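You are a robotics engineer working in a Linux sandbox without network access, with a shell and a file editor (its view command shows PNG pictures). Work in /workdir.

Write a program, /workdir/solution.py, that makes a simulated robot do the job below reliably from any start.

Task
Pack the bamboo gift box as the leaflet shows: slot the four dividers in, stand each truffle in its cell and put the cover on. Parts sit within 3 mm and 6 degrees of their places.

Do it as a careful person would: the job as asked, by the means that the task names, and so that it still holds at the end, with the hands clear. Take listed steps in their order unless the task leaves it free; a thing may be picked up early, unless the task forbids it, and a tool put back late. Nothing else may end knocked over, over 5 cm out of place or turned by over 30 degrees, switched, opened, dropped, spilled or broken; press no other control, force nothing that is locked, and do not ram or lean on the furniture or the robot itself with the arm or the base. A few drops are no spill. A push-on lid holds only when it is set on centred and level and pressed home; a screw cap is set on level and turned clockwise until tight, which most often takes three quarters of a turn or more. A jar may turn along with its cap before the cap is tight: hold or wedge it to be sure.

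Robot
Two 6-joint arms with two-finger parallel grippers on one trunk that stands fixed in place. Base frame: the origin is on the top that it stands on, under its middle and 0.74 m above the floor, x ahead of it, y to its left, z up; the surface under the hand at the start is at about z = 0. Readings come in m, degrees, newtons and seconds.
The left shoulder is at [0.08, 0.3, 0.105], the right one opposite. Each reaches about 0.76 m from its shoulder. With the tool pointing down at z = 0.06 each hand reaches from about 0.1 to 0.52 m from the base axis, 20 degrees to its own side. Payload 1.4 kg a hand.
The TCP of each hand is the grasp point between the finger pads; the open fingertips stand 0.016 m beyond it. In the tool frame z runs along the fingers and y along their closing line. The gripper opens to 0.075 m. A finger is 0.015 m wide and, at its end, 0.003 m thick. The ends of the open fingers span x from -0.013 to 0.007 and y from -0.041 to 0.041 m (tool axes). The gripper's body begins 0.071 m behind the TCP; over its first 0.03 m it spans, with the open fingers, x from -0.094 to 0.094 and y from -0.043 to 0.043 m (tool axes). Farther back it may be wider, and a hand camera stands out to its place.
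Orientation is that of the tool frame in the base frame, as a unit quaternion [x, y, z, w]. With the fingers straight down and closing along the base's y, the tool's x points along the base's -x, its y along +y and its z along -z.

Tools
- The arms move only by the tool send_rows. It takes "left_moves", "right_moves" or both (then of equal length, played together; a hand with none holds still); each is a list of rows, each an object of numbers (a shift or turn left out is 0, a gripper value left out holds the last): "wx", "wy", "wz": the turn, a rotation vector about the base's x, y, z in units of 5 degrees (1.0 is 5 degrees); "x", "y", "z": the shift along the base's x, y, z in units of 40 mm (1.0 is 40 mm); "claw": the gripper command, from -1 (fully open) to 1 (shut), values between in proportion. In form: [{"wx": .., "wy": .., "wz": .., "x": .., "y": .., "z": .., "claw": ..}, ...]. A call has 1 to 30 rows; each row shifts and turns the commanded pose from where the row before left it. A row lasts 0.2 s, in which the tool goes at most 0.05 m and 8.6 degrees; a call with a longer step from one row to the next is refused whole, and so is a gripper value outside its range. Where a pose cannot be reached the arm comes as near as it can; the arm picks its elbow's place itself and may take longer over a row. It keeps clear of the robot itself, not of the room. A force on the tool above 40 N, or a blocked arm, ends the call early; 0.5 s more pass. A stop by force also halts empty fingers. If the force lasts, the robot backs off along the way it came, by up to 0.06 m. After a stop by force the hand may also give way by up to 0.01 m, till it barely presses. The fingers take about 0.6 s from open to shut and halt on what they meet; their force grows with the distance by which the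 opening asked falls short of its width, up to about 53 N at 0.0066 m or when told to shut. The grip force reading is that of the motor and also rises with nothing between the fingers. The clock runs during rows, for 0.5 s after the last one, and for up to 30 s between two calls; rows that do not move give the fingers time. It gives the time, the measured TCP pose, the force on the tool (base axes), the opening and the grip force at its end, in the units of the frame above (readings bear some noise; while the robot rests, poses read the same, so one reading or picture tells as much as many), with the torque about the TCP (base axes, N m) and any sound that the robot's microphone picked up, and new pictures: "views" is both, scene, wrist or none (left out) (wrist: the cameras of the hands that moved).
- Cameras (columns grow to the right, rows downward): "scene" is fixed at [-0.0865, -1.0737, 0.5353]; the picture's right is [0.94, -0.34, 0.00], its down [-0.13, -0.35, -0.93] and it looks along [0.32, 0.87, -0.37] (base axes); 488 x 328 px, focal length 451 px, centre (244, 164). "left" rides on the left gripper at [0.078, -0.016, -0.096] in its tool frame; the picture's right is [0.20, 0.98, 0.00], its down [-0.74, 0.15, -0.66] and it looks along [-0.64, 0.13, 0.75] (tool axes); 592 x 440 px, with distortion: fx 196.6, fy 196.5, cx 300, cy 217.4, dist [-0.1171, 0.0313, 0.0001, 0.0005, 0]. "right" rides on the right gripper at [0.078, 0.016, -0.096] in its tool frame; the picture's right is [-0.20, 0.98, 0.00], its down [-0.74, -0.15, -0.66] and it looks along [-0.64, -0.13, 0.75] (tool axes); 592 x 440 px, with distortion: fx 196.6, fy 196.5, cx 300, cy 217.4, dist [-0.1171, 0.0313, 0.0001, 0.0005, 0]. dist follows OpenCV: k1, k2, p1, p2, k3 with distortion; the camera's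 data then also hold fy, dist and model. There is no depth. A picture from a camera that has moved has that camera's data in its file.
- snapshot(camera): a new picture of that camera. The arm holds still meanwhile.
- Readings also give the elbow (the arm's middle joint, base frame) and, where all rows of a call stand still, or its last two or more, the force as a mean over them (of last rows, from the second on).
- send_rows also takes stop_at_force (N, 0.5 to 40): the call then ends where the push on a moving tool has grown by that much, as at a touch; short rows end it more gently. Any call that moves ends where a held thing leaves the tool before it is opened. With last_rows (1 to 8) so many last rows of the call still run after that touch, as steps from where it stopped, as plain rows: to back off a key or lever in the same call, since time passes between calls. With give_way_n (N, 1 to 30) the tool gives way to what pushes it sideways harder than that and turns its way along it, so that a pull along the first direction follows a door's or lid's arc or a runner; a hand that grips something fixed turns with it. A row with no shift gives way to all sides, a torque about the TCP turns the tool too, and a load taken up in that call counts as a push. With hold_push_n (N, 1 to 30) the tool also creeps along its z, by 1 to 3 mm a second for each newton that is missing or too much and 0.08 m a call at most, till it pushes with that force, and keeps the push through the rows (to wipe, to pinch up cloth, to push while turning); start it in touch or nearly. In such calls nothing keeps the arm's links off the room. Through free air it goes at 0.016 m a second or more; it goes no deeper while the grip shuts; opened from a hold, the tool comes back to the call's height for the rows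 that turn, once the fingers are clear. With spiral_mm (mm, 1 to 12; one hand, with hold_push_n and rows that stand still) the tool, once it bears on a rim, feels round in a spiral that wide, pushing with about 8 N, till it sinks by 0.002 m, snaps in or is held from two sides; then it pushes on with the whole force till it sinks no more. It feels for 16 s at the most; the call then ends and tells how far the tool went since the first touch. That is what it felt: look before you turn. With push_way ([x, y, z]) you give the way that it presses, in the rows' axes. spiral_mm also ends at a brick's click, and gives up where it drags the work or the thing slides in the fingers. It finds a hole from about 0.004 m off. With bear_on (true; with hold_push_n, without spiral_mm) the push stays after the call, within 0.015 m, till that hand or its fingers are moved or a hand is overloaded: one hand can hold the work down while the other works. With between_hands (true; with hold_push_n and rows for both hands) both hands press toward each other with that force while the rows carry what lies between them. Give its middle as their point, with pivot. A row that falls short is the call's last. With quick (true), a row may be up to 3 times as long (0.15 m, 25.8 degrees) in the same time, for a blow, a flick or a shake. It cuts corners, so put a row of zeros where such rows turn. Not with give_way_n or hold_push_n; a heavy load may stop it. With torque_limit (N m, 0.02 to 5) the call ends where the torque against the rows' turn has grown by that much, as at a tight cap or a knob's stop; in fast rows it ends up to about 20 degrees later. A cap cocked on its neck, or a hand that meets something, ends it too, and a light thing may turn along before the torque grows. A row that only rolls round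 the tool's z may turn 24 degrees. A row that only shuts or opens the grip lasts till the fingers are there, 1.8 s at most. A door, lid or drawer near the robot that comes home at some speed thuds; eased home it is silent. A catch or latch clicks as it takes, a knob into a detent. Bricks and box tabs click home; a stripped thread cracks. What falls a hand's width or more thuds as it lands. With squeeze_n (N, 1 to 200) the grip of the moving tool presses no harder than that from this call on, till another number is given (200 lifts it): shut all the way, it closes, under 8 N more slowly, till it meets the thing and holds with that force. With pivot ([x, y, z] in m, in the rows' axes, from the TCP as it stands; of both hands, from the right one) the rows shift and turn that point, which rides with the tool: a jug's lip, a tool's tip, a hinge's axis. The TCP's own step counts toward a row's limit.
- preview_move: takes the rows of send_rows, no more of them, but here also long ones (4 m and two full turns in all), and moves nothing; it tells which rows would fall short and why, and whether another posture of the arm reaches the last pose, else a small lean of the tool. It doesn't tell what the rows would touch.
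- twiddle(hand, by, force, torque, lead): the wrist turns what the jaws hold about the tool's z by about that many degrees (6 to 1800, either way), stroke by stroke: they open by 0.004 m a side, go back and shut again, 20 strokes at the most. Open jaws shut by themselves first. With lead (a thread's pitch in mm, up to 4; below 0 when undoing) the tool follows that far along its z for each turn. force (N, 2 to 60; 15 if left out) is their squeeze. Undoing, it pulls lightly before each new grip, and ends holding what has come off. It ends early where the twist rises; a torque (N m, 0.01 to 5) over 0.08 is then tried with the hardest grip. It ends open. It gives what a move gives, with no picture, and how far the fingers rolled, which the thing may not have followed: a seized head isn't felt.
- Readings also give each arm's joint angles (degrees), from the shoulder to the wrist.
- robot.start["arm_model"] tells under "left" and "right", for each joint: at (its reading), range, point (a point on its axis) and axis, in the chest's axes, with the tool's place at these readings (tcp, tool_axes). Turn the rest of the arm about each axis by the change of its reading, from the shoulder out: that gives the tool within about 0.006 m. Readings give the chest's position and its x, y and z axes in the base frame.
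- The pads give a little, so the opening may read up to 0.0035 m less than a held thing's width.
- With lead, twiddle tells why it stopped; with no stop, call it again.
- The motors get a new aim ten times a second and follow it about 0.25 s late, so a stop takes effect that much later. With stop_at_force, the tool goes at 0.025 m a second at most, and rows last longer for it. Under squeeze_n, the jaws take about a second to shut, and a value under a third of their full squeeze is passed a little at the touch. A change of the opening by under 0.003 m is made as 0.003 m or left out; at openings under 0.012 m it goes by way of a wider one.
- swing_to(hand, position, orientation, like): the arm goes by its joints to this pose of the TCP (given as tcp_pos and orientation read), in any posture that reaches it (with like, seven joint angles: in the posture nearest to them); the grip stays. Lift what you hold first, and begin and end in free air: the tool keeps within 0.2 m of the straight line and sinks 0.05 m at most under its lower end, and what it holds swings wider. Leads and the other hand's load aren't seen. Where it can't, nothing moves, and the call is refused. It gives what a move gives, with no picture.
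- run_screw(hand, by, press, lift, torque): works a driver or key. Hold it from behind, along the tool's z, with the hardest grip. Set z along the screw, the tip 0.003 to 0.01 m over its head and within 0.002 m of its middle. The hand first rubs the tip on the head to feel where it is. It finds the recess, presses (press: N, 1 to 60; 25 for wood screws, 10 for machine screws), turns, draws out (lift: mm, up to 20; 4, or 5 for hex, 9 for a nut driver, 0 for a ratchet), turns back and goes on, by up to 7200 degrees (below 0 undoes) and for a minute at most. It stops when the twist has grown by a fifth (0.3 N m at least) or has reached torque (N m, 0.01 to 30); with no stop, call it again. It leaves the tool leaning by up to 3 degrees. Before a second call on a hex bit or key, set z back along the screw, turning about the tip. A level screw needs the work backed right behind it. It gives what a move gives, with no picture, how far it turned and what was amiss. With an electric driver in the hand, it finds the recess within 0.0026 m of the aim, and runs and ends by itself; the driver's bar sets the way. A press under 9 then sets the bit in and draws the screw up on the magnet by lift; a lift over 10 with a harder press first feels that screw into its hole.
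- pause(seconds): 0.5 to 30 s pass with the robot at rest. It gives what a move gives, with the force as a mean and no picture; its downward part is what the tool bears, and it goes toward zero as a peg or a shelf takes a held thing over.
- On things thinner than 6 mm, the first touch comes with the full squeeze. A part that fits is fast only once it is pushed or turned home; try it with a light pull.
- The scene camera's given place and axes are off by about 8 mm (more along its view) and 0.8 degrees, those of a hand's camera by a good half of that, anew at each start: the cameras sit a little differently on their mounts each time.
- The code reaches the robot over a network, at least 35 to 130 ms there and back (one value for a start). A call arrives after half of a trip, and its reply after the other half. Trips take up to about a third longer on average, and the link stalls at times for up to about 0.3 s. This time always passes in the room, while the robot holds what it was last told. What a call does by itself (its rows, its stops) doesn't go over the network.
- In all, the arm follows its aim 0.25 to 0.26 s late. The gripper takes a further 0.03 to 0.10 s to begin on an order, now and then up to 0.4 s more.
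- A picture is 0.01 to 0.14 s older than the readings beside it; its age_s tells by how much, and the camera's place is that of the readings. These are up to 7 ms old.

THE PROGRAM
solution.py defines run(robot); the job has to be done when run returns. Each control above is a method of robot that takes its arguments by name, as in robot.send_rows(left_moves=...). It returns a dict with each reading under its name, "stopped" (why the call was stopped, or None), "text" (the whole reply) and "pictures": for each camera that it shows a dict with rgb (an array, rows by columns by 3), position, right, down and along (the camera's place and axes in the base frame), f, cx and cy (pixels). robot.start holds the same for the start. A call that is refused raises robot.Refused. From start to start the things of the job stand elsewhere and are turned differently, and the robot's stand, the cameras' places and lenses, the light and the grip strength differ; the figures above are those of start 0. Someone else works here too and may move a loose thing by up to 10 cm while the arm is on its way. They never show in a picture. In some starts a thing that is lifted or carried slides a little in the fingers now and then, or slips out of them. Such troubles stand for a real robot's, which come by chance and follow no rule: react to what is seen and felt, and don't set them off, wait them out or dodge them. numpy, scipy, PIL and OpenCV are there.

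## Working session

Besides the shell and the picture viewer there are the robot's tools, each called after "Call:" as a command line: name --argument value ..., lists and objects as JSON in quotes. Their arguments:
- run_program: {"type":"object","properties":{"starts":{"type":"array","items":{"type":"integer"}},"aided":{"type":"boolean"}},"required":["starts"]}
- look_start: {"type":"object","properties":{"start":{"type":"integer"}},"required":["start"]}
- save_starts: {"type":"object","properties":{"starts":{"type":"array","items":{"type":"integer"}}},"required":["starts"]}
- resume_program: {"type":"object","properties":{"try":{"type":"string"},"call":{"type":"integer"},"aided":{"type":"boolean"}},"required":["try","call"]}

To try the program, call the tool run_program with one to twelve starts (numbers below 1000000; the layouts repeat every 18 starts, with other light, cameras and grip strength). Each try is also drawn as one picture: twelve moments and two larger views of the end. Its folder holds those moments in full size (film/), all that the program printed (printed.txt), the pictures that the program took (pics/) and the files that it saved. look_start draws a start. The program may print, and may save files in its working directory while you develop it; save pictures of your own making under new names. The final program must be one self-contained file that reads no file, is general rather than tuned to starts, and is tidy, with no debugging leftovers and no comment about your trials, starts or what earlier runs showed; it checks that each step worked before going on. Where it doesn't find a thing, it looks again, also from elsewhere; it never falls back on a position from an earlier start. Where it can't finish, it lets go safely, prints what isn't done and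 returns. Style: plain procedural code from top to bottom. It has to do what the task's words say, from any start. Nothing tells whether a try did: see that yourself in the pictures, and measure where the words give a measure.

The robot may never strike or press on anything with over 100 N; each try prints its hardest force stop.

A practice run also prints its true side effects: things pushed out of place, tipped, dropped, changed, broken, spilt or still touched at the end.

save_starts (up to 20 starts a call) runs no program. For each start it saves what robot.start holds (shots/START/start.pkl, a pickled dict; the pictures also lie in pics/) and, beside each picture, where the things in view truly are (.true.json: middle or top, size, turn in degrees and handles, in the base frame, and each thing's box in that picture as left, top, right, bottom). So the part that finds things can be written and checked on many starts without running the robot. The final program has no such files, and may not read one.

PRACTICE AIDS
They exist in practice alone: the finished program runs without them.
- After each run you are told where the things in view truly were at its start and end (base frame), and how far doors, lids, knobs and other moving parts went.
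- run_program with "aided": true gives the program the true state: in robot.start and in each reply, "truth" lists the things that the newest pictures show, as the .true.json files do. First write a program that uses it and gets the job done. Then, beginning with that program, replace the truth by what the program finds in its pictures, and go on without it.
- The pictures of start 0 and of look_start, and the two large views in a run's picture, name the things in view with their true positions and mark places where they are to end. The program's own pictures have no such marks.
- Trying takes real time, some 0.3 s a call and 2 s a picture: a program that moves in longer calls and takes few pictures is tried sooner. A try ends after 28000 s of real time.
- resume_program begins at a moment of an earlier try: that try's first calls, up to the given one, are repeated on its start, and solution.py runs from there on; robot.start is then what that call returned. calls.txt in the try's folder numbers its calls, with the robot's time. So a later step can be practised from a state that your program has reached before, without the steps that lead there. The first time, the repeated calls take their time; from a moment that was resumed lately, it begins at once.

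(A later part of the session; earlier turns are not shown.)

```bash
cd /workdir/dev; cat p/e_find* p/f_truffle*
```

```text
# ---------------------------------------------------------------- finding box, stand, cover, slate and leaflet

CELL = 3 * MM


def solids(name):
    """A thing's blocks, with all that stands in it by now."""
    if name in ("cover", "slate"):
        return COVER if name == "cover" else SLATE
    if name == "stand":
        return STAND + [strip_block(y, STAND_TOP - STRIP_HEIGHT) for y in WORLD["waiting"]]
    strips = [turned([strip_block((k % 2 - 0.5) * PITCH, FLOOR)], [k // 2])[0] for k in range(WORLD["slotted"])]
    places = [np.array(cell)[:, None] * PITCH / MM + (-12, 12) for cell in WORLD["filled"]]
    return BOX + strips + [block(x, y, (8, 34), OTHER) for x, y in places]


def evidence(name, colours):
    """From -1 to 1: how much colours look like that thing's."""
    warm, red = hues(colours)
    bright = colours.mean(-1)
    if name == "cover":
        return 2 * ramp(warm - 1.6 * red, 0.05, 0.3) * ramp(warm, 0.15, 0.4) * (bright > 0.12) - 1
    if name == "slate":
        return 2 * ramp(-warm, 0.1, 0.18) * ramp(bright, 1, 0.85) - 1
    if name == "leaflet":
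        return 2 * ramp(-warm, 0.04, 0.12) * ramp(bright, 0.7, 0.9) - 1
    return 2 * ramp(red, 0.1, 0.2) * ramp(warm, 0.2, 0.4) * (bright > 0.12) - 1


def template(name, yaw):
    """Weights for the evidence round a thing's middle (the leaflet: the middle of its foot), seen from above."""
    steps = np.arange(-85, 86) * CELL if name == "leaflet" else np.arange(-50, 51) * CELL
    x, y = (apply(shift(yaw=-yaw), np.stack(np.meshgrid(steps, steps, 0), -1))[:, :, 0, :2] / MM).transpose(2, 0, 1)
    side = np.maximum(abs(x), abs(y))
    if name == "box":
        inside, outside = side < 86, (side > 94) & (side < 112)
    elif name == "slate":
        inside, outside = side < 92, (side > 100) & (side < 125)
    elif name == "cover":
        inside, outside = abs(side - 82) < 4, abs(abs(side - 82) - 14) < 4
    elif name == "stand":
        inside = (abs(abs(x) - 50) < 7) & (abs(y) < 68) | (abs(x) < 50) & (abs(y) < 4)
        outside = (abs(abs(abs(x) - 50) - 22) < 9) & (abs(y) < 68) & (abs(y) > 12) | (abs(x) < 60) & (abs(abs(y) - 84) < 8)
    else:
        inside = (x > 0) & (x < 15) & (abs(y) < 210)
        outside = (x < 0) & (x > -20) & (abs(y) < 240) | (x > 0) & (x < 15) & (abs(abs(y) - 228) < 14)
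    return (inside / inside.sum() - outside / outside.sum()).astype(np.float32) / 2


def search(name, pictures):
    """The likeliest places (score, x, y, yaw) of a thing in pictures."""
    height = {"box": 17 * MM, "stand": 15 * MM, "cover": COVER_TOP, "slate": SLATE_TOP, "leaflet": 0}[name]
    total = count = 0
    for picture in pictures:
        camera = camera_of(picture)
        colours, good, places = from_above(picture, camera, height, (0.35, 0), 0.66, CELL)
        weight = good / norm(places - camera[:3, 3], axis=-1) ** 4
        total, count = total + weight * evidence(name, colours), count + weight
    seen = (total / (count + 10)).astype(np.float32)
    yaws = {"stand": np.arange(0, 180, 5), "leaflet": np.arange(-45, 46, 2)}.get(name, np.arange(0, 90, 4)) * DEG
    scores = np.array([cv2.filter2D(seen, -1, template(name, yaw), borderType=cv2.BORDER_CONSTANT) for yaw in yaws])
    best, found = scores.max(0), []
    for _ in range(3):
        at = np.unravel_index(best.argmax(), best.shape)
        found.append((best[at], *places[at][:2], yaws[scores[:, at[0], at[1]].argmax()]))
        best[norm(places - places[at], axis=-1) < 0.03] = -1
    return found


def sight(picture, name, spread=None):
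    """Fits a thing near where it is expected; if it is there, the filter learns from that."""
    guess, slope = expect(picture, name)
    expected = slope @ WORLD["spread"] @ slope.T
    seen, support, weight = track(picture, guess, solids(name), 2 * expected if spread is None else spread(guess, expected))
    if support < (0.3 if WORLD["taken"] and WORLD["taken"]["what"] == "cover" else 0.5):
        return False
    surprise = untwist(inv(guess) @ seen)
    if surprise @ inv(expected + inv(weight + np.eye(6))) @ surprise > 25:
        loosen(name, 20 * MM, 10 * DEG)
    learn(picture, name, seen, weight)
    return True


def spread_after_search(guess, expected):
    """A search fixes the thing's turn and the line of sight to it."""
    way = inv(guess)[:3, 3] / norm(guess[:3, 3])
    known = np.diag([0, 0, 0, 0, 0, (4 * DEG) ** -2])
    known[:3, :3] = (np.eye(3) - np.outer(way, way)) / (7 * MM) ** 2
    return inv(inv(2 * expected) + known)


def discover(pictures, name):
    """Looks for a thing anywhere in these pictures."""
    state, spread, where = WORLD["state"], WORLD["spread"], PLACES[name]
    candidates = [(*found, k) for k, one in enumerate(pictures) for found in search(name, [one])]
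    for score, x, y, yaw, k in sorted(candidates, reverse=True)[:4]:
        WORLD["state"], WORLD["spread"] = state.copy(), spread.copy()
        WORLD["state"][where] = x, y, state[where][2] + wrap(yaw - state[where][2], np.pi / (1 if name == "stand" else 2))
        WORLD["spread"][where] = WORLD["spread"][:, where] = 0
        loosen(name, 0.1, 0.5)
        if score > 0.12 and sight(pictures[k], name, spread_after_search):
            WORLD["found"].add(name)
            return True
    WORLD["state"], WORLD["spread"] = state, spread
    return False


def shown(picture, name):
    """The share of a thing that should be in the picture and near enough."""
    points = apply(expect(picture, name)[0], outline(np.array(solids(name)), 20 * MM)[0])
    return np.mean(in_view(picture, points)[1] & (norm(points, axis=1) < 0.42))


def study(pictures, name):
    """Learns a thing's place, and the arm's errors, from all pictures that show it."""
    pictures = sorted(pictures, key=lambda one: -shown(one, name))
    if not (name in WORLD["found"] and sight(pictures[0], name)) and not discover(pictures, name):
        return False
    for picture in sorted(pictures, key=lambda one: -shown(one, name))[1:]:
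        if shown(picture, name) > 0.45:
            renew_play(picture["hand"])
            sight(picture, name)
    return True


def look_about(hand):
    """A picture; where it shows the box or the slate, the arm's errors are learnt anew from them."""
    picture = look(hand)
    for name in ("box", "slate"):
        if name in WORLD["found"] and shown(picture, name) > 0.35:
            loosen(name, 0.3 * MM, 0.1 * DEG)
            sight(picture, name)
    return picture


def leaflet_at(x, y, yaw):
    """The leaflet leans back; its z runs up the sheet from the middle of its foot."""
    return shift(x, y, 0, yaw) @ twist([0, 0, 0, 0, 25 * DEG, 0])


def behind_leaflet(eye, points):
    eye, points = apply(inv(WORLD["leaflet"]), eye), apply(inv(WORLD["leaflet"]), points)
    crossing = eye + (points - eye) * np.clip(eye[0] / (eye[0] - points[..., :1] + 1e-9), 0, 1)
    return (points[..., 0] > -8 * MM) & (np.abs(crossing[..., 1]) < 0.225)
# ---------------------------------------------------------------- seeing truffles
# A truffle is a dict of its kind, its middle and its axis (from foot to top).

KINDS = ("pink", "white", "dark")
HALF_HEIGHT, DOT = 14 * MM, 13.2 * MM
PROFILE = np.array([(12, -14), (13, -2), (12.3, 5), (11.2, 8.8), (8.6, 11.5), (4.5, 13.1), (2, 13.8)]) * MM
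SKIN = np.array([(r * np.cos(a), r * np.sin(a), z) for r, z in PROFILE for a in np.arange(36) * 10 * DEG])
UP = np.array([0, 0, 1.0])
GRAIN, PATCH = 0.5 * MM, 76


def axis_for(tilt, yaw):
    return np.array([np.sin(tilt) * np.cos(yaw), np.sin(tilt) * np.sin(yaw), np.cos(tilt)])


LYING = [axis_for(tilt * DEG, yaw * DEG) for tilt, step in ((86, 15), (110, 20), (134, 30)) for yaw in range(0, 360, step)]


def tilt_of(axis):
    return np.arccos(np.clip(axis[2], -1, 1))


def is_lying(axis):
    return tilt_of(axis) > 50 * DEG


def along(axis, position):
    """A pose whose z runs along the axis and whose y is level."""
    return shift(*position, np.arctan2(axis[1], axis[0])) @ twist([0, 0, 0, 0, tilt_of(axis), 0])


def blur(image, mm):
    return cv2.GaussianBlur(image.astype(np.float32), (0, 0), mm)


def ring_mean(image, inner, outer):
    steps = np.arange(-int(outer), int(outer) + 1)
    radius = np.hypot(*np.meshgrid(steps, steps))
    ring = ((radius >= inner) & (radius <= outer)).astype(np.float32)
    return cv2.filter2D(image.astype(np.float32), -1, ring / ring.sum())


def body_evidence(kind, colours):
    """From 0 to 1: how much colours look like that chocolate."""
    (warm, red), bright = hues(colours), colours.mean(-1)
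    if kind == "pink":
        return ramp(red, 0.15, 0.3) * ramp(red - warm, -0.05, 0.1)
    if kind == "dark":
        return ramp(bright, 0.55, 0.4) * ramp(warm, -0.15, -0.02) * ramp(warm - red, 0.3, 0.15) * ramp(red, 0.01, 0.06)
    return ramp(bright, 0.2, 0.42) * ramp(warm + 0.25 * ramp(bright, 1, 1.15), -0.06, 0.03) * ramp(red, 0.14, 0.07)


def dot_tone(kind, colours):
    """A tone in which the dot on that chocolate stands out, and how much the hue is like the dot's (0 to 1)."""
    (warm, red), green = hues(colours), np.log(colours[..., 1] + 0.03)
    if kind == "pink":
        return -2 * red, ramp(red, 0.19, 0.11) * ramp(warm, -0.22, -0.12)
    if kind == "dark":
        return green, ramp(warm - red, 0.1, 0.28)
    return -0.7 * green, ramp(red, 0.06, 0.16)


def dot_evidence(kind, colours, per_mm):
    """From 0 to 1: how much each place looks like the dot, which stands out on nearly all sides."""
    tone, hue = dot_tone(kind, blur(colours, per_mm))
    steps = [(round(5 * per_mm * np.cos(a)), round(5 * per_mm * np.sin(a))) for a in np.arange(8) * 45 * DEG]
    return hue * ramp(tone - np.sort([np.roll(tone, step, (0, 1)) for step in steps], 0)[-3], 0.1, 0.4)


def patch_at(picture, point):
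    """The picture as a camera would take it that looks straight at the point."""
    camera = camera_of(picture)
    distance = norm(point - camera[:3, 3])
    view = along((point - camera[:3, 3]) / distance, camera[:3, 3])
    steps = np.arange(-PATCH, PATCH + 1) * GRAIN
    pixels, good = in_view(picture, apply(inv(camera) @ view, np.stack(np.meshgrid(steps, steps, distance), -1)[:, :, 0]))
    colours = np.maximum(cv2.remap(picture["image"], pixels.astype(np.float32), None, cv2.INTER_CUBIC), 0)
    smooth = blur(colours, 0.7)
    mixed = np.dstack([smooth.mean(2), 1.5 * (smooth[..., 0] - smooth[..., 2]), 1.5 * (smooth[..., 0] - smooth[..., 1])])
    change = np.stack(np.gradient(mixed, axis=(1, 0)), -1) * distance / picture["f"] / GRAIN
    return dict(view=view, distance=distance, colours=colours, good=good, change=change, level=smooth.mean(2) + 0.2)


def in_patch(patch, points):
    points = apply(inv(patch["view"]), points)
    return points[..., :2] / points[..., 2:] * patch["distance"] / GRAIN + PATCH


def contour(patch, middle, axis):
    """Points along a truffle's outline in the patch, and their outward normals."""
    hull = cv2.convexHull(in_patch(patch, apply(along(axis, middle), SKIN)).astype(np.float32))[:, 0]
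    hull = np.vstack([hull, hull[:1]])
    length = np.r_[0, np.cumsum(norm(np.diff(hull, axis=0), axis=1))]
    points = np.transpose([np.interp(np.arange(48) / 48 * length[-1], length, column) for column in hull.T])
    normals = (np.roll(points, -1, 0) - np.roll(points, 1, 0))[:, ::-1] * [1, -1]
    return points, normals / norm(normals, axis=1, keepdims=True)


def facing(patch, axis):
    return -axis @ patch["view"][:3, 2]


def match_truffle(patch, kind, middle, axes, reach):
    """The best (score, middle, axis) among these axes and all places across the view within reach of the middle."""
    reach, ways = int(reach / GRAIN), np.array([(np.cos(a), np.sin(a)) for a in np.arange(12) * 15 * DEG])
    steps = norm(patch["change"] @ ways.T, axis=2) / patch["level"][..., None]
    edges = np.where(patch["good"][..., None], ramp(steps - np.roll(steps, 6, 2), 0.008, 0.06), 0.25)
    edges = [blur(cv2.dilate(edges[..., k], np.ones((2, 2))), 1) for k in range(12)]
    body = blur(np.where(patch["good"], body_evidence(kind, patch["colours"]), 0.3), 1)
    dot = cv2.dilate(dot_evidence(kind, patch["colours"], MM / GRAIN) * patch["good"], np.ones((3, 3)))

    def mean_at(images, points):
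        corners = np.clip(np.round(points).astype(int) - reach, 0, 2 * (PATCH - reach))
        return np.mean([image[v:v + 2 * reach + 1, u:u + 2 * reach + 1] for image, (u, v) in zip(images, corners)], 0)

    found = []
    for axis in axes:
        points, normals = contour(patch, middle, axis)
        turns = np.round(np.arctan2(normals[:, 1], normals[:, 0]) / (15 * DEG)).astype(int) % 12
        score = mean_at([edges[turn] for turn in turns], points) + 0.1 * (axis[2] == 1) - 0.03 * (axis[2] < 0)
        score += 0.5 * (mean_at([body] * 24, (points - 7 * normals)[::2]) - mean_at([body] * 24, (points + 7 * normals)[::2]))
        shows, must_show = ramp(facing(patch, axis), -0.1, 0.3), ramp(facing(patch, axis), 0.6, 0.75)
        dotted = mean_at([dot], [in_patch(patch, middle + DOT * axis)])
        score += 0.5 * shows * dotted + 0.15 * (1 - shows) - 0.25 * must_show * ramp(dotted, 0.5, 0.1)
        v, u = np.unravel_index(score.argmax(), score.shape)
        found.append((score[v, u], middle + patch["view"][:3, :2] @ [u - reach, v - reach] * GRAIN, axis))
    return max(found, key=lambda one: one[0])


def dot_in(patch, kind, guess, reach=4 * MM):
    """The middle of the dot in the patch near a guessed point, or None."""
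    places = np.stack(np.meshgrid(*[np.arange(2 * PATCH + 1)] * 2), -1)
    near = patch["good"] & (norm(places - in_patch(patch, guess), axis=2) * GRAIN < reach)
    fits = dot_evidence(kind, patch["colours"], MM / GRAIN) * near
    if fits.max() < 0.4:
        return None
    at, tone = places.reshape(-1, 2)[blur(fits, 2).argmax()], dot_tone(kind, patch["colours"])[0]
    for _ in range(3):
        radius = norm(places - at, axis=2) * GRAIN / MM
        ground, top = np.median(tone[(radius > 4.5) & (radius < 6)]), np.median(tone[radius < 2.5])
        share = ramp((tone - ground) / max(top - ground, 0.01), 0.35, 0.65) * (radius < 4.7)
        at = np.average(places.reshape(-1, 2), 0, share.ravel() + 1e-9)
    return at


def at_height(patch, pixel, height):
    """The point of that height which shows at a pixel of the patch."""
    eye, way = patch["view"][:3, 3], patch["view"][:3, :3] @ np.r_[(pixel - PATCH) * GRAIN, patch["distance"]]
    return eye + way * (height - eye[2]) / way[2]


def in_box(point):
    return np.abs(apply(inv(place_of("box")), point)[:2]).max() < 78 * MM


def off_slate(point):
    """How far a point lies outside the slate, and in which direction."""
    local = apply(inv(place_of("slate")), point)[:2]
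    out = np.sign(local) * np.maximum(np.abs(local) - SLATE_HALF, 0)
    return norm(out) if "slate" in WORLD["found"] else np.inf, np.arctan2(out[1], out[0]) + yaw_of(place_of("slate"))


def ways_to_rest(point):
    """A truffle stands or lies; with its foot partly on the slate it tilts away from that."""
    distance, outward = off_slate(point)
    return [UP] + LYING + [axis_for(tilt * DEG, outward) for tilt in (15, 19, 24) if 3 * MM < distance < 21 * MM]


def resting(patch, middle, axis):
    """The point on the line of sight to a truffle's middle where it rests on the box, the table, the slate or its edge."""
    pixel = in_patch(patch, middle)
    on_slate = off_slate(at_height(patch, pixel, HALF_HEIGHT + SLATE_TOP / 2))[0] < 6 * MM
    ground = FLOOR if in_box(middle) else SLATE_TOP * (0.5 if 0.5 < axis[2] < 1 else on_slate)
    return at_height(patch, pixel, ground + (13 * MM if is_lying(axis) else HALF_HEIGHT))


def refine_truffle(patch, middle, axis, dot, turn):
    """Fits the middle, at its height, and the axis, within about that turn, to the outline and the dot."""
    start, x, offsets = along(axis, middle), np.zeros(5), np.arange(-4, 4.1, 0.5)
    pixel = patch["distance"] / 0.15

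    def pose_for(x):
        return start @ twist(np.r_[x, 0])

    for _ in range(3):
        points, normals = contour(patch, pose_for(x)[:3, 3], pose_for(x)[:3, 2])
        across = points[:, None] + normals[:, None] * offsets[:, None]
        change = sample(patch["change"].reshape(*patch["good"].shape, 6), across).reshape(48, -1, 3, 2)
        steps = norm(np.einsum("nkcd,nd->nkc", change, normals), axis=2)
        rows, at = np.arange(48), 1 + (steps * np.exp(-offsets ** 2 / 24))[:, 1:-1].argmax(1)
        low, top, high = (steps[rows, at + k] for k in (-1, 0, 1))
        found = offsets[at] + np.clip(0.25 * (low - high) / np.minimum(low - 2 * top + high, -1e-9), -0.5, 0.5)
        level, good = sample(np.dstack([patch["level"], patch["good"]]), across).transpose(2, 0, 1)
        weights = ramp(top / level[:, 8], 0.01, 0.08) * (good.min(1) > 0.9) / pixel

        def supports(x):
            return (in_patch(patch, apply(pose_for(x), SKIN)) @ normals.T).max(0)

        def misses(x):
            pose = pose_for(x)
            spot = [] if dot is None else (in_patch(patch, pose[:3, 3] + DOT * pose[:3, 2]) - dot) / (0.3 * pixel)
            return np.r_[(supports(x) - wanted) * weights / 1.2, spot, (pose[2, 3] - middle[2]) / (0.2 * MM), x[3:] / turn]

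        wanted = supports(x) + found
        x = least_squares(misses, x, loss="soft_l1", f_scale=0.7, x_scale=[MM] * 3 + [0.1] * 2, max_nfev=8).x
    return pose_for(x)[:3, 3], pose_for(x)[:3, 2]


def see_truffle(picture, kind, near, reach=16 * MM, known=None):
    """The truffle of that kind near a place, or None. Its axis may be known already."""
    patch = patch_at(picture, near)
    score, middle, axis = match_truffle(patch, kind, near, ways_to_rest(near) if known is None else [known], reach)
    if score < 0.55:
        return None
    middle = resting(patch, middle, axis)
    patch = patch_at(picture, middle)
    _, middle, axis = match_truffle(patch, kind, middle, ways_to_rest(middle) if known is None else [known], 5 * MM)
    middle = resting(patch, middle, axis)
    dot = dot_in(patch, kind, middle + DOT * axis) if facing(patch, axis) > 0.35 else None
    if axis[2] == 1 and dot is not None:
        middle = at_height(patch, dot, middle[2] + DOT) - DOT * UP
    elif axis[2] == 1 or known is not None:
        middle = refine_truffle(patch, middle, axis, dot, 0.5 * DEG)[0]
    else:
        middle, axis = refine_truffle(patch, middle, axis, dot, (20 if is_lying(axis) else 4) * DEG)
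    points, normals = contour(patch, middle, axis)
    inner = sample(np.dstack([body_evidence(kind, patch["colours"]) * patch["good"], patch["good"]]), points - 8 * normals)
    score = match_truffle(patch, kind, middle, [axis], 1.5 * MM)[0]
    if score < 0.8 or inner[:, 0].sum() < 0.3 * inner[:, 1].sum() + 1:
        return None
    return dict(kind=kind, middle=middle, axis=axis, score=score)


def truffle_hints(picture):
    """Places in a picture that look somewhat like a truffle: (strength, kind, place)."""
    camera = camera_of(picture)
    colours, good, places = from_above(picture, camera, 20 * MM, camera[:2, 3], 0.3, 1.5 * MM)
    distance = norm(places - camera[:3, 3], axis=-1)
    good &= (distance < 0.38) & ~behind_leaflet(camera[:3, 3], places)
    good &= (norm(places[..., :2], axis=-1) > 0.06) & (places[..., 0] > 0.02)
    good &= np.abs(apply(inv(place_of("cover")), places)[..., :2]).max(-1) > 0.095
    good &= np.abs(apply(inv(place_of("stand")), places)[..., :2]).max(-1) > 0.078
    hints = []
    for kind in KINDS:
        body = body_evidence(kind, colours) * good
        strength = ring_mean(body, 0, 6) - 1.3 * ring_mean(body, 14, 18)
        if kind == "white":
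            strength = np.maximum(0.6 * strength, 1.2 * dot_evidence(kind, colours, 1 / 1.5) * (ring_mean(colours.mean(2), 4, 6) > 0.5))
        strength = blur(strength * good, 1)
        peaks = (strength == cv2.dilate(strength, np.ones((17, 17)))) & (strength > 0.25)
        hints += [(value - far, kind, place - 3 * MM * UP)
                  for value, far, place in zip(strength[peaks], distance[peaks], places[peaks])]
    return hints


def spot_truffles(pictures):
    """All truffles that the pictures show, the surest first."""
    found = []
    hints = [(*hint, picture) for picture in pictures for hint in truffle_hints(picture)]
    for _, kind, place, picture in sorted(hints, key=lambda hint: -hint[0])[:150]:
        if any(norm(place - one["middle"]) < 22 * MM and one["score"] > 1.6 for one in found):
            continue
        truffle = see_truffle(picture, kind, place)
        if truffle and truffle["score"] > 1:
            rivals = [one for one in found if norm((truffle["middle"] - one["middle"])[:2]) < 21 * MM]
            if all(one["score"] < truffle["score"] for one in rivals):
                found = [one for one in found if not any(one is rival for rival in rivals)] + [truffle]
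    return sorted(found, key=lambda one: -one["score"])
```

```bash
cd /workdir/dev; cat p/g_go* p/h_plan* p/i_strip*
```

```text
# ---------------------------------------------------------------- getting about

HIGH, INNER = 0.09, 0.28
LOOKOUTS = {"left": [(0.4, 15), (0.4, -20), (0.4, -58), (0.2, -85), (0.2, -42), (0.2, 5)],
            "right": [(0.4, -25), (0.4, 5), (0.4, 35), (0.4, 65), (0.19, 75), (0.19, 35), (0.19, -5), (0.19, -50)]}


def hand_points(poses, width):
    """Points on the outside of the fingers, the gripper's body and the wrist, for a tool pose or a list of them."""
    points = [(x, y, z) for x in (-94, 0, 94) for y in (-65, 0, 65) for z in (-100, -180)]
    points += [(x, y, -65) for x in (-94, -70, -47, 0, 47, 70, 94) for y in range(-60, 61, 20)]
    for z in (16, 13, 10, 7, 4, 0, -5, -12, -20, -32, -48):
        back, thick = (np.interp(-z, (-16, 4, 24, 48), sizes) for sizes in ((-7, -27, -47, -94), (3, 10, 17, 29)))
        points += [(x, side * (width / MM / 2 + y), z) for x in np.linspace(back, 6, 4 + (z < -10) * 2)
                   for y in (0, thick) for side in (-1, 1)]
    return np.array(points) * MM @ poses[..., :3, :3].swapaxes(-1, -2) + poses[..., None, :3, 3]


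def gap_to(blocks, place, points):
    points, blocks = apply(inv(place), points)[..., None, :], np.array(blocks)
    return np.maximum(blocks[:, :3] - points, points - blocks[:, 3:6]).max(-1).min(-1)


def leaflet_gap(points):
    return gap_to([block((-12, 200), (-225, 225), (-100, 320), OTHER)], WORLD["leaflet"], points)


def around(hand, radius, bearing, height):
    """The tool pointing down at that distance and bearing from the arm's base."""
    x, y = ARMS[hand]["base"][:2] + radius * np.array([np.cos(bearing), np.sin(bearing)])
    return pointing((x, y, height), bearing)


def radius_of(hand, point):
    return norm(point[..., :2] - ARMS[hand]["base"][:2], axis=-1)


def nearer_hand(point):
    return min(HANDS, key=lambda hand: radius_of(hand, point))


def raised(pose, height):
    return shift(z=max(0, height - pose[2, 3])) @ pose


def drawn_in(hand, pose):
    outward = (pose[:3, 3] - ARMS[hand]["base"])[:2]
    return shift(*outward * min(0, INNER / norm(outward) - 1)) @ pose


def rise(hand, height=HIGH):
    tool = tool_pose(hand)
    if tool[2, 3] < height - 0.01:
        move(hand, eased(hand, raised(tool, height)), stride=20 * MM)


def swing(hand, goal, height):
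    """Goes over everything to a place above the goal; by way of the inside where the leaflet is near the way."""
    rise(hand, height)
    stops = [eased(hand, raised(goal, height))]
    poses = way_to(hand, ARMS[hand]["angles"], solve(hand, stops[0])[0][0], 15 * MM)
    gaps = leaflet_gap(hand_points(poses, ARMS[hand]["width"])).min(1)
    if gaps.min() < min(35 * MM, gaps[0], gaps[-1]) - 8 * MM:
        stops[:0] = [eased(hand, drawn_in(hand, pose)) for pose in (tool_pose(hand), stops[0])]
    for stop in stops:
        if not move(hand, stop):
            raise Trouble("the %s arm was stopped on its way" % hand)


def park(hand):
    if not ARMS[hand].get("parked"):
        swing(hand, around(hand, 0.25, np.sign(ARMS[hand]["base"][1]) * 50 * DEG, 0.12), HIGH)
        ARMS[hand]["parked"] = True


def travel(hand, goal, height=HIGH):
    """Goes to a place above the goal, with the other arm out of the way."""
    park(HANDS[hand == "left"])
    ARMS[hand]["parked"] = False
    swing(hand, goal, height)


def look_out(hand, radius, bearing, height):
    """Goes to look down from that place, or from as far out toward it as the leaflet leaves room."""
    while radius > 0.2 and leaflet_gap(hand_points(around(hand, radius, bearing, height), 75 * MM)).min() < 10 * MM:
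        radius -= 0.01
    travel(hand, around(hand, radius, bearing, height))


def survey(hand):
    """Pictures of all the table within the arm's reach, each time from somewhat other places."""
    arm, pictures = ARMS[hand], []
    arm["surveys"] = arm.get("surveys", -1) + 1
    aside = np.sign(arm["base"][1]) * (0, 16, 8)[arm["surveys"] % 3]
    for radius, bearing in LOOKOUTS[hand]:
        look_out(hand, radius, (bearing + aside) * DEG, 0.13)
        pictures.append(look(hand))
    return pictures


def locate(hand, name):
    """Takes a picture and brings the thing's place up to date."""
    loosen(name, 0.7 * MM, 0.3 * DEG)
    picture = look(hand)
    if not (sight(picture, name) or discover([picture], name)):
        raise Trouble("the %s is not to be seen" % name)
    return picture


def visit(hand, name):
    """Looks at a thing from above; if it isn't there, looks for it all over the table."""
    for _ in range(3):
        place = place_of(name)[:3, 3]
        look_out(hand, np.clip(radius_of(hand, place), 0.2, 0.42), bearing_of(hand, place), 0.125)
        try:
            picture = locate(hand, name)
        except Trouble:
            discover(survey(hand), name)
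            continue
        if norm(place_of(name)[:3, 3] - place) < 0.03:
            return picture
    raise Trouble("the %s is not to be found" % name)


def close_in(hand, name, relative, within, stride=15 * MM):
    """Moves to a pose given in a thing's frame, looking and correcting till the tool is there."""
    for _ in range(5):
        before = place_of(name)
        if not move(hand, before @ relative, within, stride):
            raise Trouble("the %s hand met something" % hand)
        picture = locate(hand, name)
        if norm((place_of(name) - before)[:3, 3]) > 15 * MM or abs(yaw_of(inv(before) @ place_of(name))) > 12 * DEG:
            raise Trouble("the %s has moved" % name)
        if off_by(hand, place_of(name) @ relative) < within or presses(hand):
            break
    if off_by(hand, place_of(name) @ relative) > within + 3 * MM:
        raise Trouble("the %s hand doesn't get to its place at the %s" % (hand, name))
    return picture


# ---------------------------------------------------------------- holding

def take(hand, what, sizes, squeeze, width=0):
    """Shuts the fingers, no farther than that width, on a thing whose size lies between the two given."""
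    WORLD["taken"] = dict(hand=hand, what=what, sizes=sizes, pose=tool_pose(hand), opening=ARMS[hand]["width"])
    grip(hand, width, squeeze_n=squeeze)


def holding():
    """Whether the fingers bear on the thing that they took; a low reading of their force is taken again."""
    taken = WORLD["taken"]
    for _ in range(3 if taken else 0):
        arm = ARMS[taken["hand"]]
        if taken["sizes"][0] < arm["width"] < taken["sizes"][1] and arm["force"] > 0.6:
            return True
        send(taken["hand"], [{"x": 0.0}])
    return False


def check_hold():
    if not holding():
        raise Trouble("the %s isn't between the fingers" % WORLD["taken"]["what"])


def let_go(hand, width):
    grip(hand, width)
    WORLD["taken"] = None


def insist(step, hand, height=HIGH):
    """Tries a step at the box up to three times, as long as the hand holds its thing."""
    for tries_left in (2, 1, 0):
        try:
            return step()
        except Trouble as trouble:
            if not (tries_left and holding()):
                raise
            print("Trying again, as", trouble)
            rise(hand, height)
            visit(hand, "box")


def give_back():
    """Sets a thing that is still in the fingers down where it was taken, and lifts the hands clear."""
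    taken = WORLD["taken"]
    if holding():
        if off_by(taken["hand"], taken["pose"]) > 10 * MM:
            travel(taken["hand"], taken["pose"], max(HIGH, taken["pose"][2, 3] + 0.06))
            move(taken["hand"], eased(taken["hand"], shift(z=25 * MM) @ taken["pose"]), MM)
            move(taken["hand"], shift(z=8 * MM) @ taken["pose"], MM, 6 * MM)
        move(taken["hand"], shift(z=MM) @ taken["pose"], stride=4 * MM)
    if taken:
        let_go(taken["hand"], taken["opening"])
    for hand in HANDS:
        rise(hand)
# ---------------------------------------------------------------- choosing how to take a thing and set it down

def room_at(points, but=None):
    """How far points are from all that stands on the table, but for one thing."""
    gaps = [norm(points[..., :2], axis=-1) - np.where(points[..., 2] < 0.06, 0.062, 0.045),
            leaflet_gap(points), gap_to(solids("box"), place_of("box"), points), gap_to(SLATE, place_of("slate"), points)]
    if but != "stand":
        gaps.append(gap_to([block((-78, 78), (-72, 72), (0, 32 if WORLD["waiting"] else 22), OTHER)], place_of("stand"), points))
    if but != "cover":
        gaps.append(gap_to([block((-88, 88), (-88, 88), (0, 44), OTHER), block((-14, 14), (-14, 14), (0, 64), OTHER)],
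                           place_of("cover"), points))
    gaps += [norm(points - one["middle"], axis=-1) - 18 * MM for one in WORLD["loose"] if one is not but]
    return np.min(gaps, 0)


def awkwardness(hand, poses, way, width, but=None, floor=0.0):
    """A cost for each tool pose, which is come at from the pose that way(poses) gives; infinite where it can't be done."""
    poses = np.array(poses)
    angles, margin = solve(hand, poses)
    margin = np.minimum(margin, solve(hand, way(poses))[1])
    cost, fit = np.full(len(poses), np.inf), margin > 2 * DEG
    if fit.any():
        points = hand_points(np.array([poses[fit], way(poses[fit])]), width)
        room = np.minimum(room_at(points, but), points[..., 2] - floor).min((0, 2))
        cost[fit] = (np.arccos(np.clip(-poses[fit, 2, 2], -1, 1)) / (20 * DEG) + np.abs(angles[fit, 5]) / (180 * DEG)
                     + 2 * ramp(margin[fit], 12 * DEG, 0) + ramp(radius_of(hand, poses[fit, :3, 3]), 0.4, 0.5)
                     + 2 * ramp(room, 8 * MM, 0) + 10 * ramp(room, 0, -2 * MM))
        cost[fit] = np.where(room > -2 * MM, cost[fit], np.inf)
    return cost


def from_over(poses):
    return shift(z=28 * MM) @ poses


def from_behind(poses):
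    return poses @ shift(z=-35 * MM)


def can_get_to(hand, goal):
    """Asks the robot whether the arm gets there without meeting the robot itself."""
    park(HANDS[hand == "left"])
    arm = ARMS[hand]
    poses = way_to(hand, arm["angles"], solve(hand, goal)[0][0], 35 * MM)[::-4][::-1]
    rows = rows_along(np.concatenate([[links(hand, arm["aim"], true=False)[-1]], poses]))
    return "last pose" not in WORLD["robot"].preview_move(**{hand + "_moves": rows})["text"]


def easiest(costs, what):
    """Where in an array of costs the least one lies."""
    costs = np.array(costs)
    if not np.isfinite(costs.min()):
        raise Trouble("there is no way to " + what)
    return np.unravel_index(costs.argmin(), costs.shape)
# ---------------------------------------------------------------- the dividers
# A divider's frame lies in the middle of its top edge, with x along it.

STRIP_LEANS = np.array([0, 10, 20, 30]) * DEG


def strip_hold(lean):
    return pointing((-3 * MM, 0, -12 * MM), 0, lean) @ shift(z=-16 * MM)


def either_end(seat):
    return np.array([seat, seat @ shift(yaw=np.pi)])


def strip_costs(hand, name, seat, hold):
    return awkwardness(hand, place_of(name) @ either_end(seat) @ hold, from_over, 12 * MM, name)


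def notch_evidence(picture, y):
    """How much the top edge of a divider in the stand differs from itself where its notches would be."""
    points = [[(side * (PITCH / 2 + step) + x, y, STAND_TOP) for x in (-MM, 0, MM)] for step in (-9 * MM, 0, 9 * MM) for side in (-1, 1)]
    pixels, good = in_view(picture, apply(expect(picture, "stand")[0], points))
    inner, notch, outer = np.log(sample(picture["image"], pixels).mean(1) + 0.03).reshape(3, 2, 3)
    good = good.reshape(3, 2, 3).all((0, 2))
    return np.minimum(norm(notch - inner, axis=1), norm(notch - outer, axis=1)) @ good / max(good.sum(), 1)


def held_strip(picture, hold):
    """The tool's pose in the frame of the divider that it holds over the box, where its near end shows against the wood."""
    camera, cell = hold @ ARMS[picture["hand"]]["eye"], 0.25 * MM
    colours, _, places = from_above(picture, camera, 0, (-STRIP_HALF, 0), 30 * MM, cell)
    corners = np.array([(x, y, z) for x in (-STRIP_HALF, 0) for y in (-1.5 * MM, 1.5 * MM) for z in (0, -STRIP_HEIGHT)])
    corners += (camera[:3, 3] - corners) * corners[:, 2:] / (corners[:, 2:] - camera[2, 3])
    hull = cv2.convexHull(((corners - places[0, 0])[:, :2] / cell).round().astype(np.int32))
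    shape = blur(cv2.fillConvexPoly(np.zeros(colours.shape[:2], np.uint8), hull, 1), 2)
    warm, red = hues(colours[84:157])
    fits = cv2.matchTemplate(ramp(red, 0.2, 0.07) * ramp(warm, 0.03, 0.12), shape[96:145, 96:168], cv2.TM_CCOEFF_NORMED)
    if fits.max() < 0.55:
        raise Trouble("the divider isn't to be seen in the hand")
    return shift(x=(96 - fits.max(0).argmax()) * cell) @ hold


def strip_rise(picture, seat):
    """How far a divider's top edge stands above its seat: near one end, in the middle and near the other end."""
    heights = np.arange(-12, 24) * MM
    points = [[[((x + step) * MM, 0, z) for step in range(-10, 11, 4)] for z in heights] for x in (-48, 0, 48)]
    pixels, good = in_view(picture, apply(expect(picture, "box")[0] @ seat, points))
    pale = (ramp(hues(sample(picture["image"], pixels))[1], 0.25, 0.16) * good).sum(2) / np.maximum(good.sum(2), 1)
    eye = inv(expect(picture, "box")[0] @ seat)[:3, 3]
    return heights[np.cumsum(pale - 0.5, 1).argmax(1)] - 1.5 * MM * eye[2] / abs(eye[1])


def view_strip(hand, seat):
    """Looks at a divider in the box from the side."""
    views = np.array([seat @ pointing((0, 0, 60 * MM), yaw * DEG) for yaw in (70, 90, 110, -70, -90, -110)])
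    views = np.array([eased(hand, view) for view in place_of("box") @ views])
    travel(hand, views[easiest(awkwardness(hand, views, np.copy, 15 * MM), "look at the divider")], 0.08)
    return locate(hand, "box")


def lift_strip(hand, name, rest, seat):
    """Takes a divider from the stand or the box, and gives the tool's pose in its frame."""
    lean, end = easiest([strip_costs(hand, name, rest, hold) + strip_costs(hand, "box", seat, hold).min()
                         for hold in map(strip_hold, STRIP_LEANS)], "carry a divider to its slots")
    hold = strip_hold(STRIP_LEANS[lean])
    grasp = either_end(rest)[end] @ hold
    travel(hand, place_of(name) @ grasp)
    grip(hand, 19 * MM)
    close_in(hand, name, shift(z=22 * MM) @ grasp, 1.5 * MM)
    close_in(hand, name, grasp, MM, 6 * MM)
    take(hand, "divider", (1.2 * MM, 4.5 * MM), 200)
    check_hold()
    move(hand, shift(z=15 * MM) @ tool_pose(hand), stride=6 * MM)
    loosen(name, 2 * MM, DEG)
    rise(hand)
    check_hold()
    return hold


def slot_in(hand, seat, hold):
    """Lowers the divider that the hand holds into its slots in the box."""
    seat = either_end(seat)[easiest(strip_costs(hand, "box", seat, hold), "reach the divider's slots")]
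    travel(hand, place_of("box") @ seat @ hold)
    locate(hand, "box")
    for height, within in ((42, 2), (28, 1), (20.5, 0.7), (16, 1), (10, 1.5)):
        picture = close_in(hand, "box", shift(z=height * MM) @ seat @ hold, within * MM, (15 if height > 25 else 4) * MM)
        check_hold()
        if height > 25:
            hold = held_strip(picture, hold)
    for height in (4, -0.5):
        if not presses(hand):
            move(hand, place_of("box") @ shift(z=height * MM) @ seat @ hold, stride=4 * MM)
    if (tool_pose(hand) - seat @ hold)[2, 3] > 4 * MM:
        raise Trouble("the divider doesn't go down into its slots")
    let_go(hand, 15 * MM)
    move(hand, shift(z=25 * MM) @ tool_pose(hand), stride=6 * MM)
    loosen("box", 2 * MM, DEG)


def put_divider():
    """The first two dividers go in with their notches up, the other two across them."""
    k, hand = WORLD["slotted"], nearer_hand(place_of("stand")[:3, 3])
    seat = shift(yaw=k // 2 * np.pi / 2) @ shift(0, (k % 2 - 0.5) * PITCH, RIM)
    if len(WORLD["waiting"]) + k == len(STAND_SLOTS):
        picture = visit(hand, "stand")
        y = max(WORLD["waiting"], key=lambda y: notch_evidence(picture, y))
        hold = lift_strip(hand, "stand", shift(0, y, STAND_TOP), seat)
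        WORLD["waiting"].remove(y)
        try:
            insist(lambda: slot_in(hand, seat, hold), hand)
        except Trouble:
            WORLD["waiting"] += [y] * holding()
            raise
    rises = strip_rise(view_strip(hand, seat), seat)
    if rises.min() < -6 * MM:
        raise Trouble("a divider is neither in the stand nor in its slots")
    if rises.max() < 3.5 * MM:
        WORLD["slotted"] += 1
    else:
        hold = lift_strip(hand, "box", shift(z=rises[1]) @ seat, seat)
        insist(lambda: slot_in(hand, seat, hold), hand)
```

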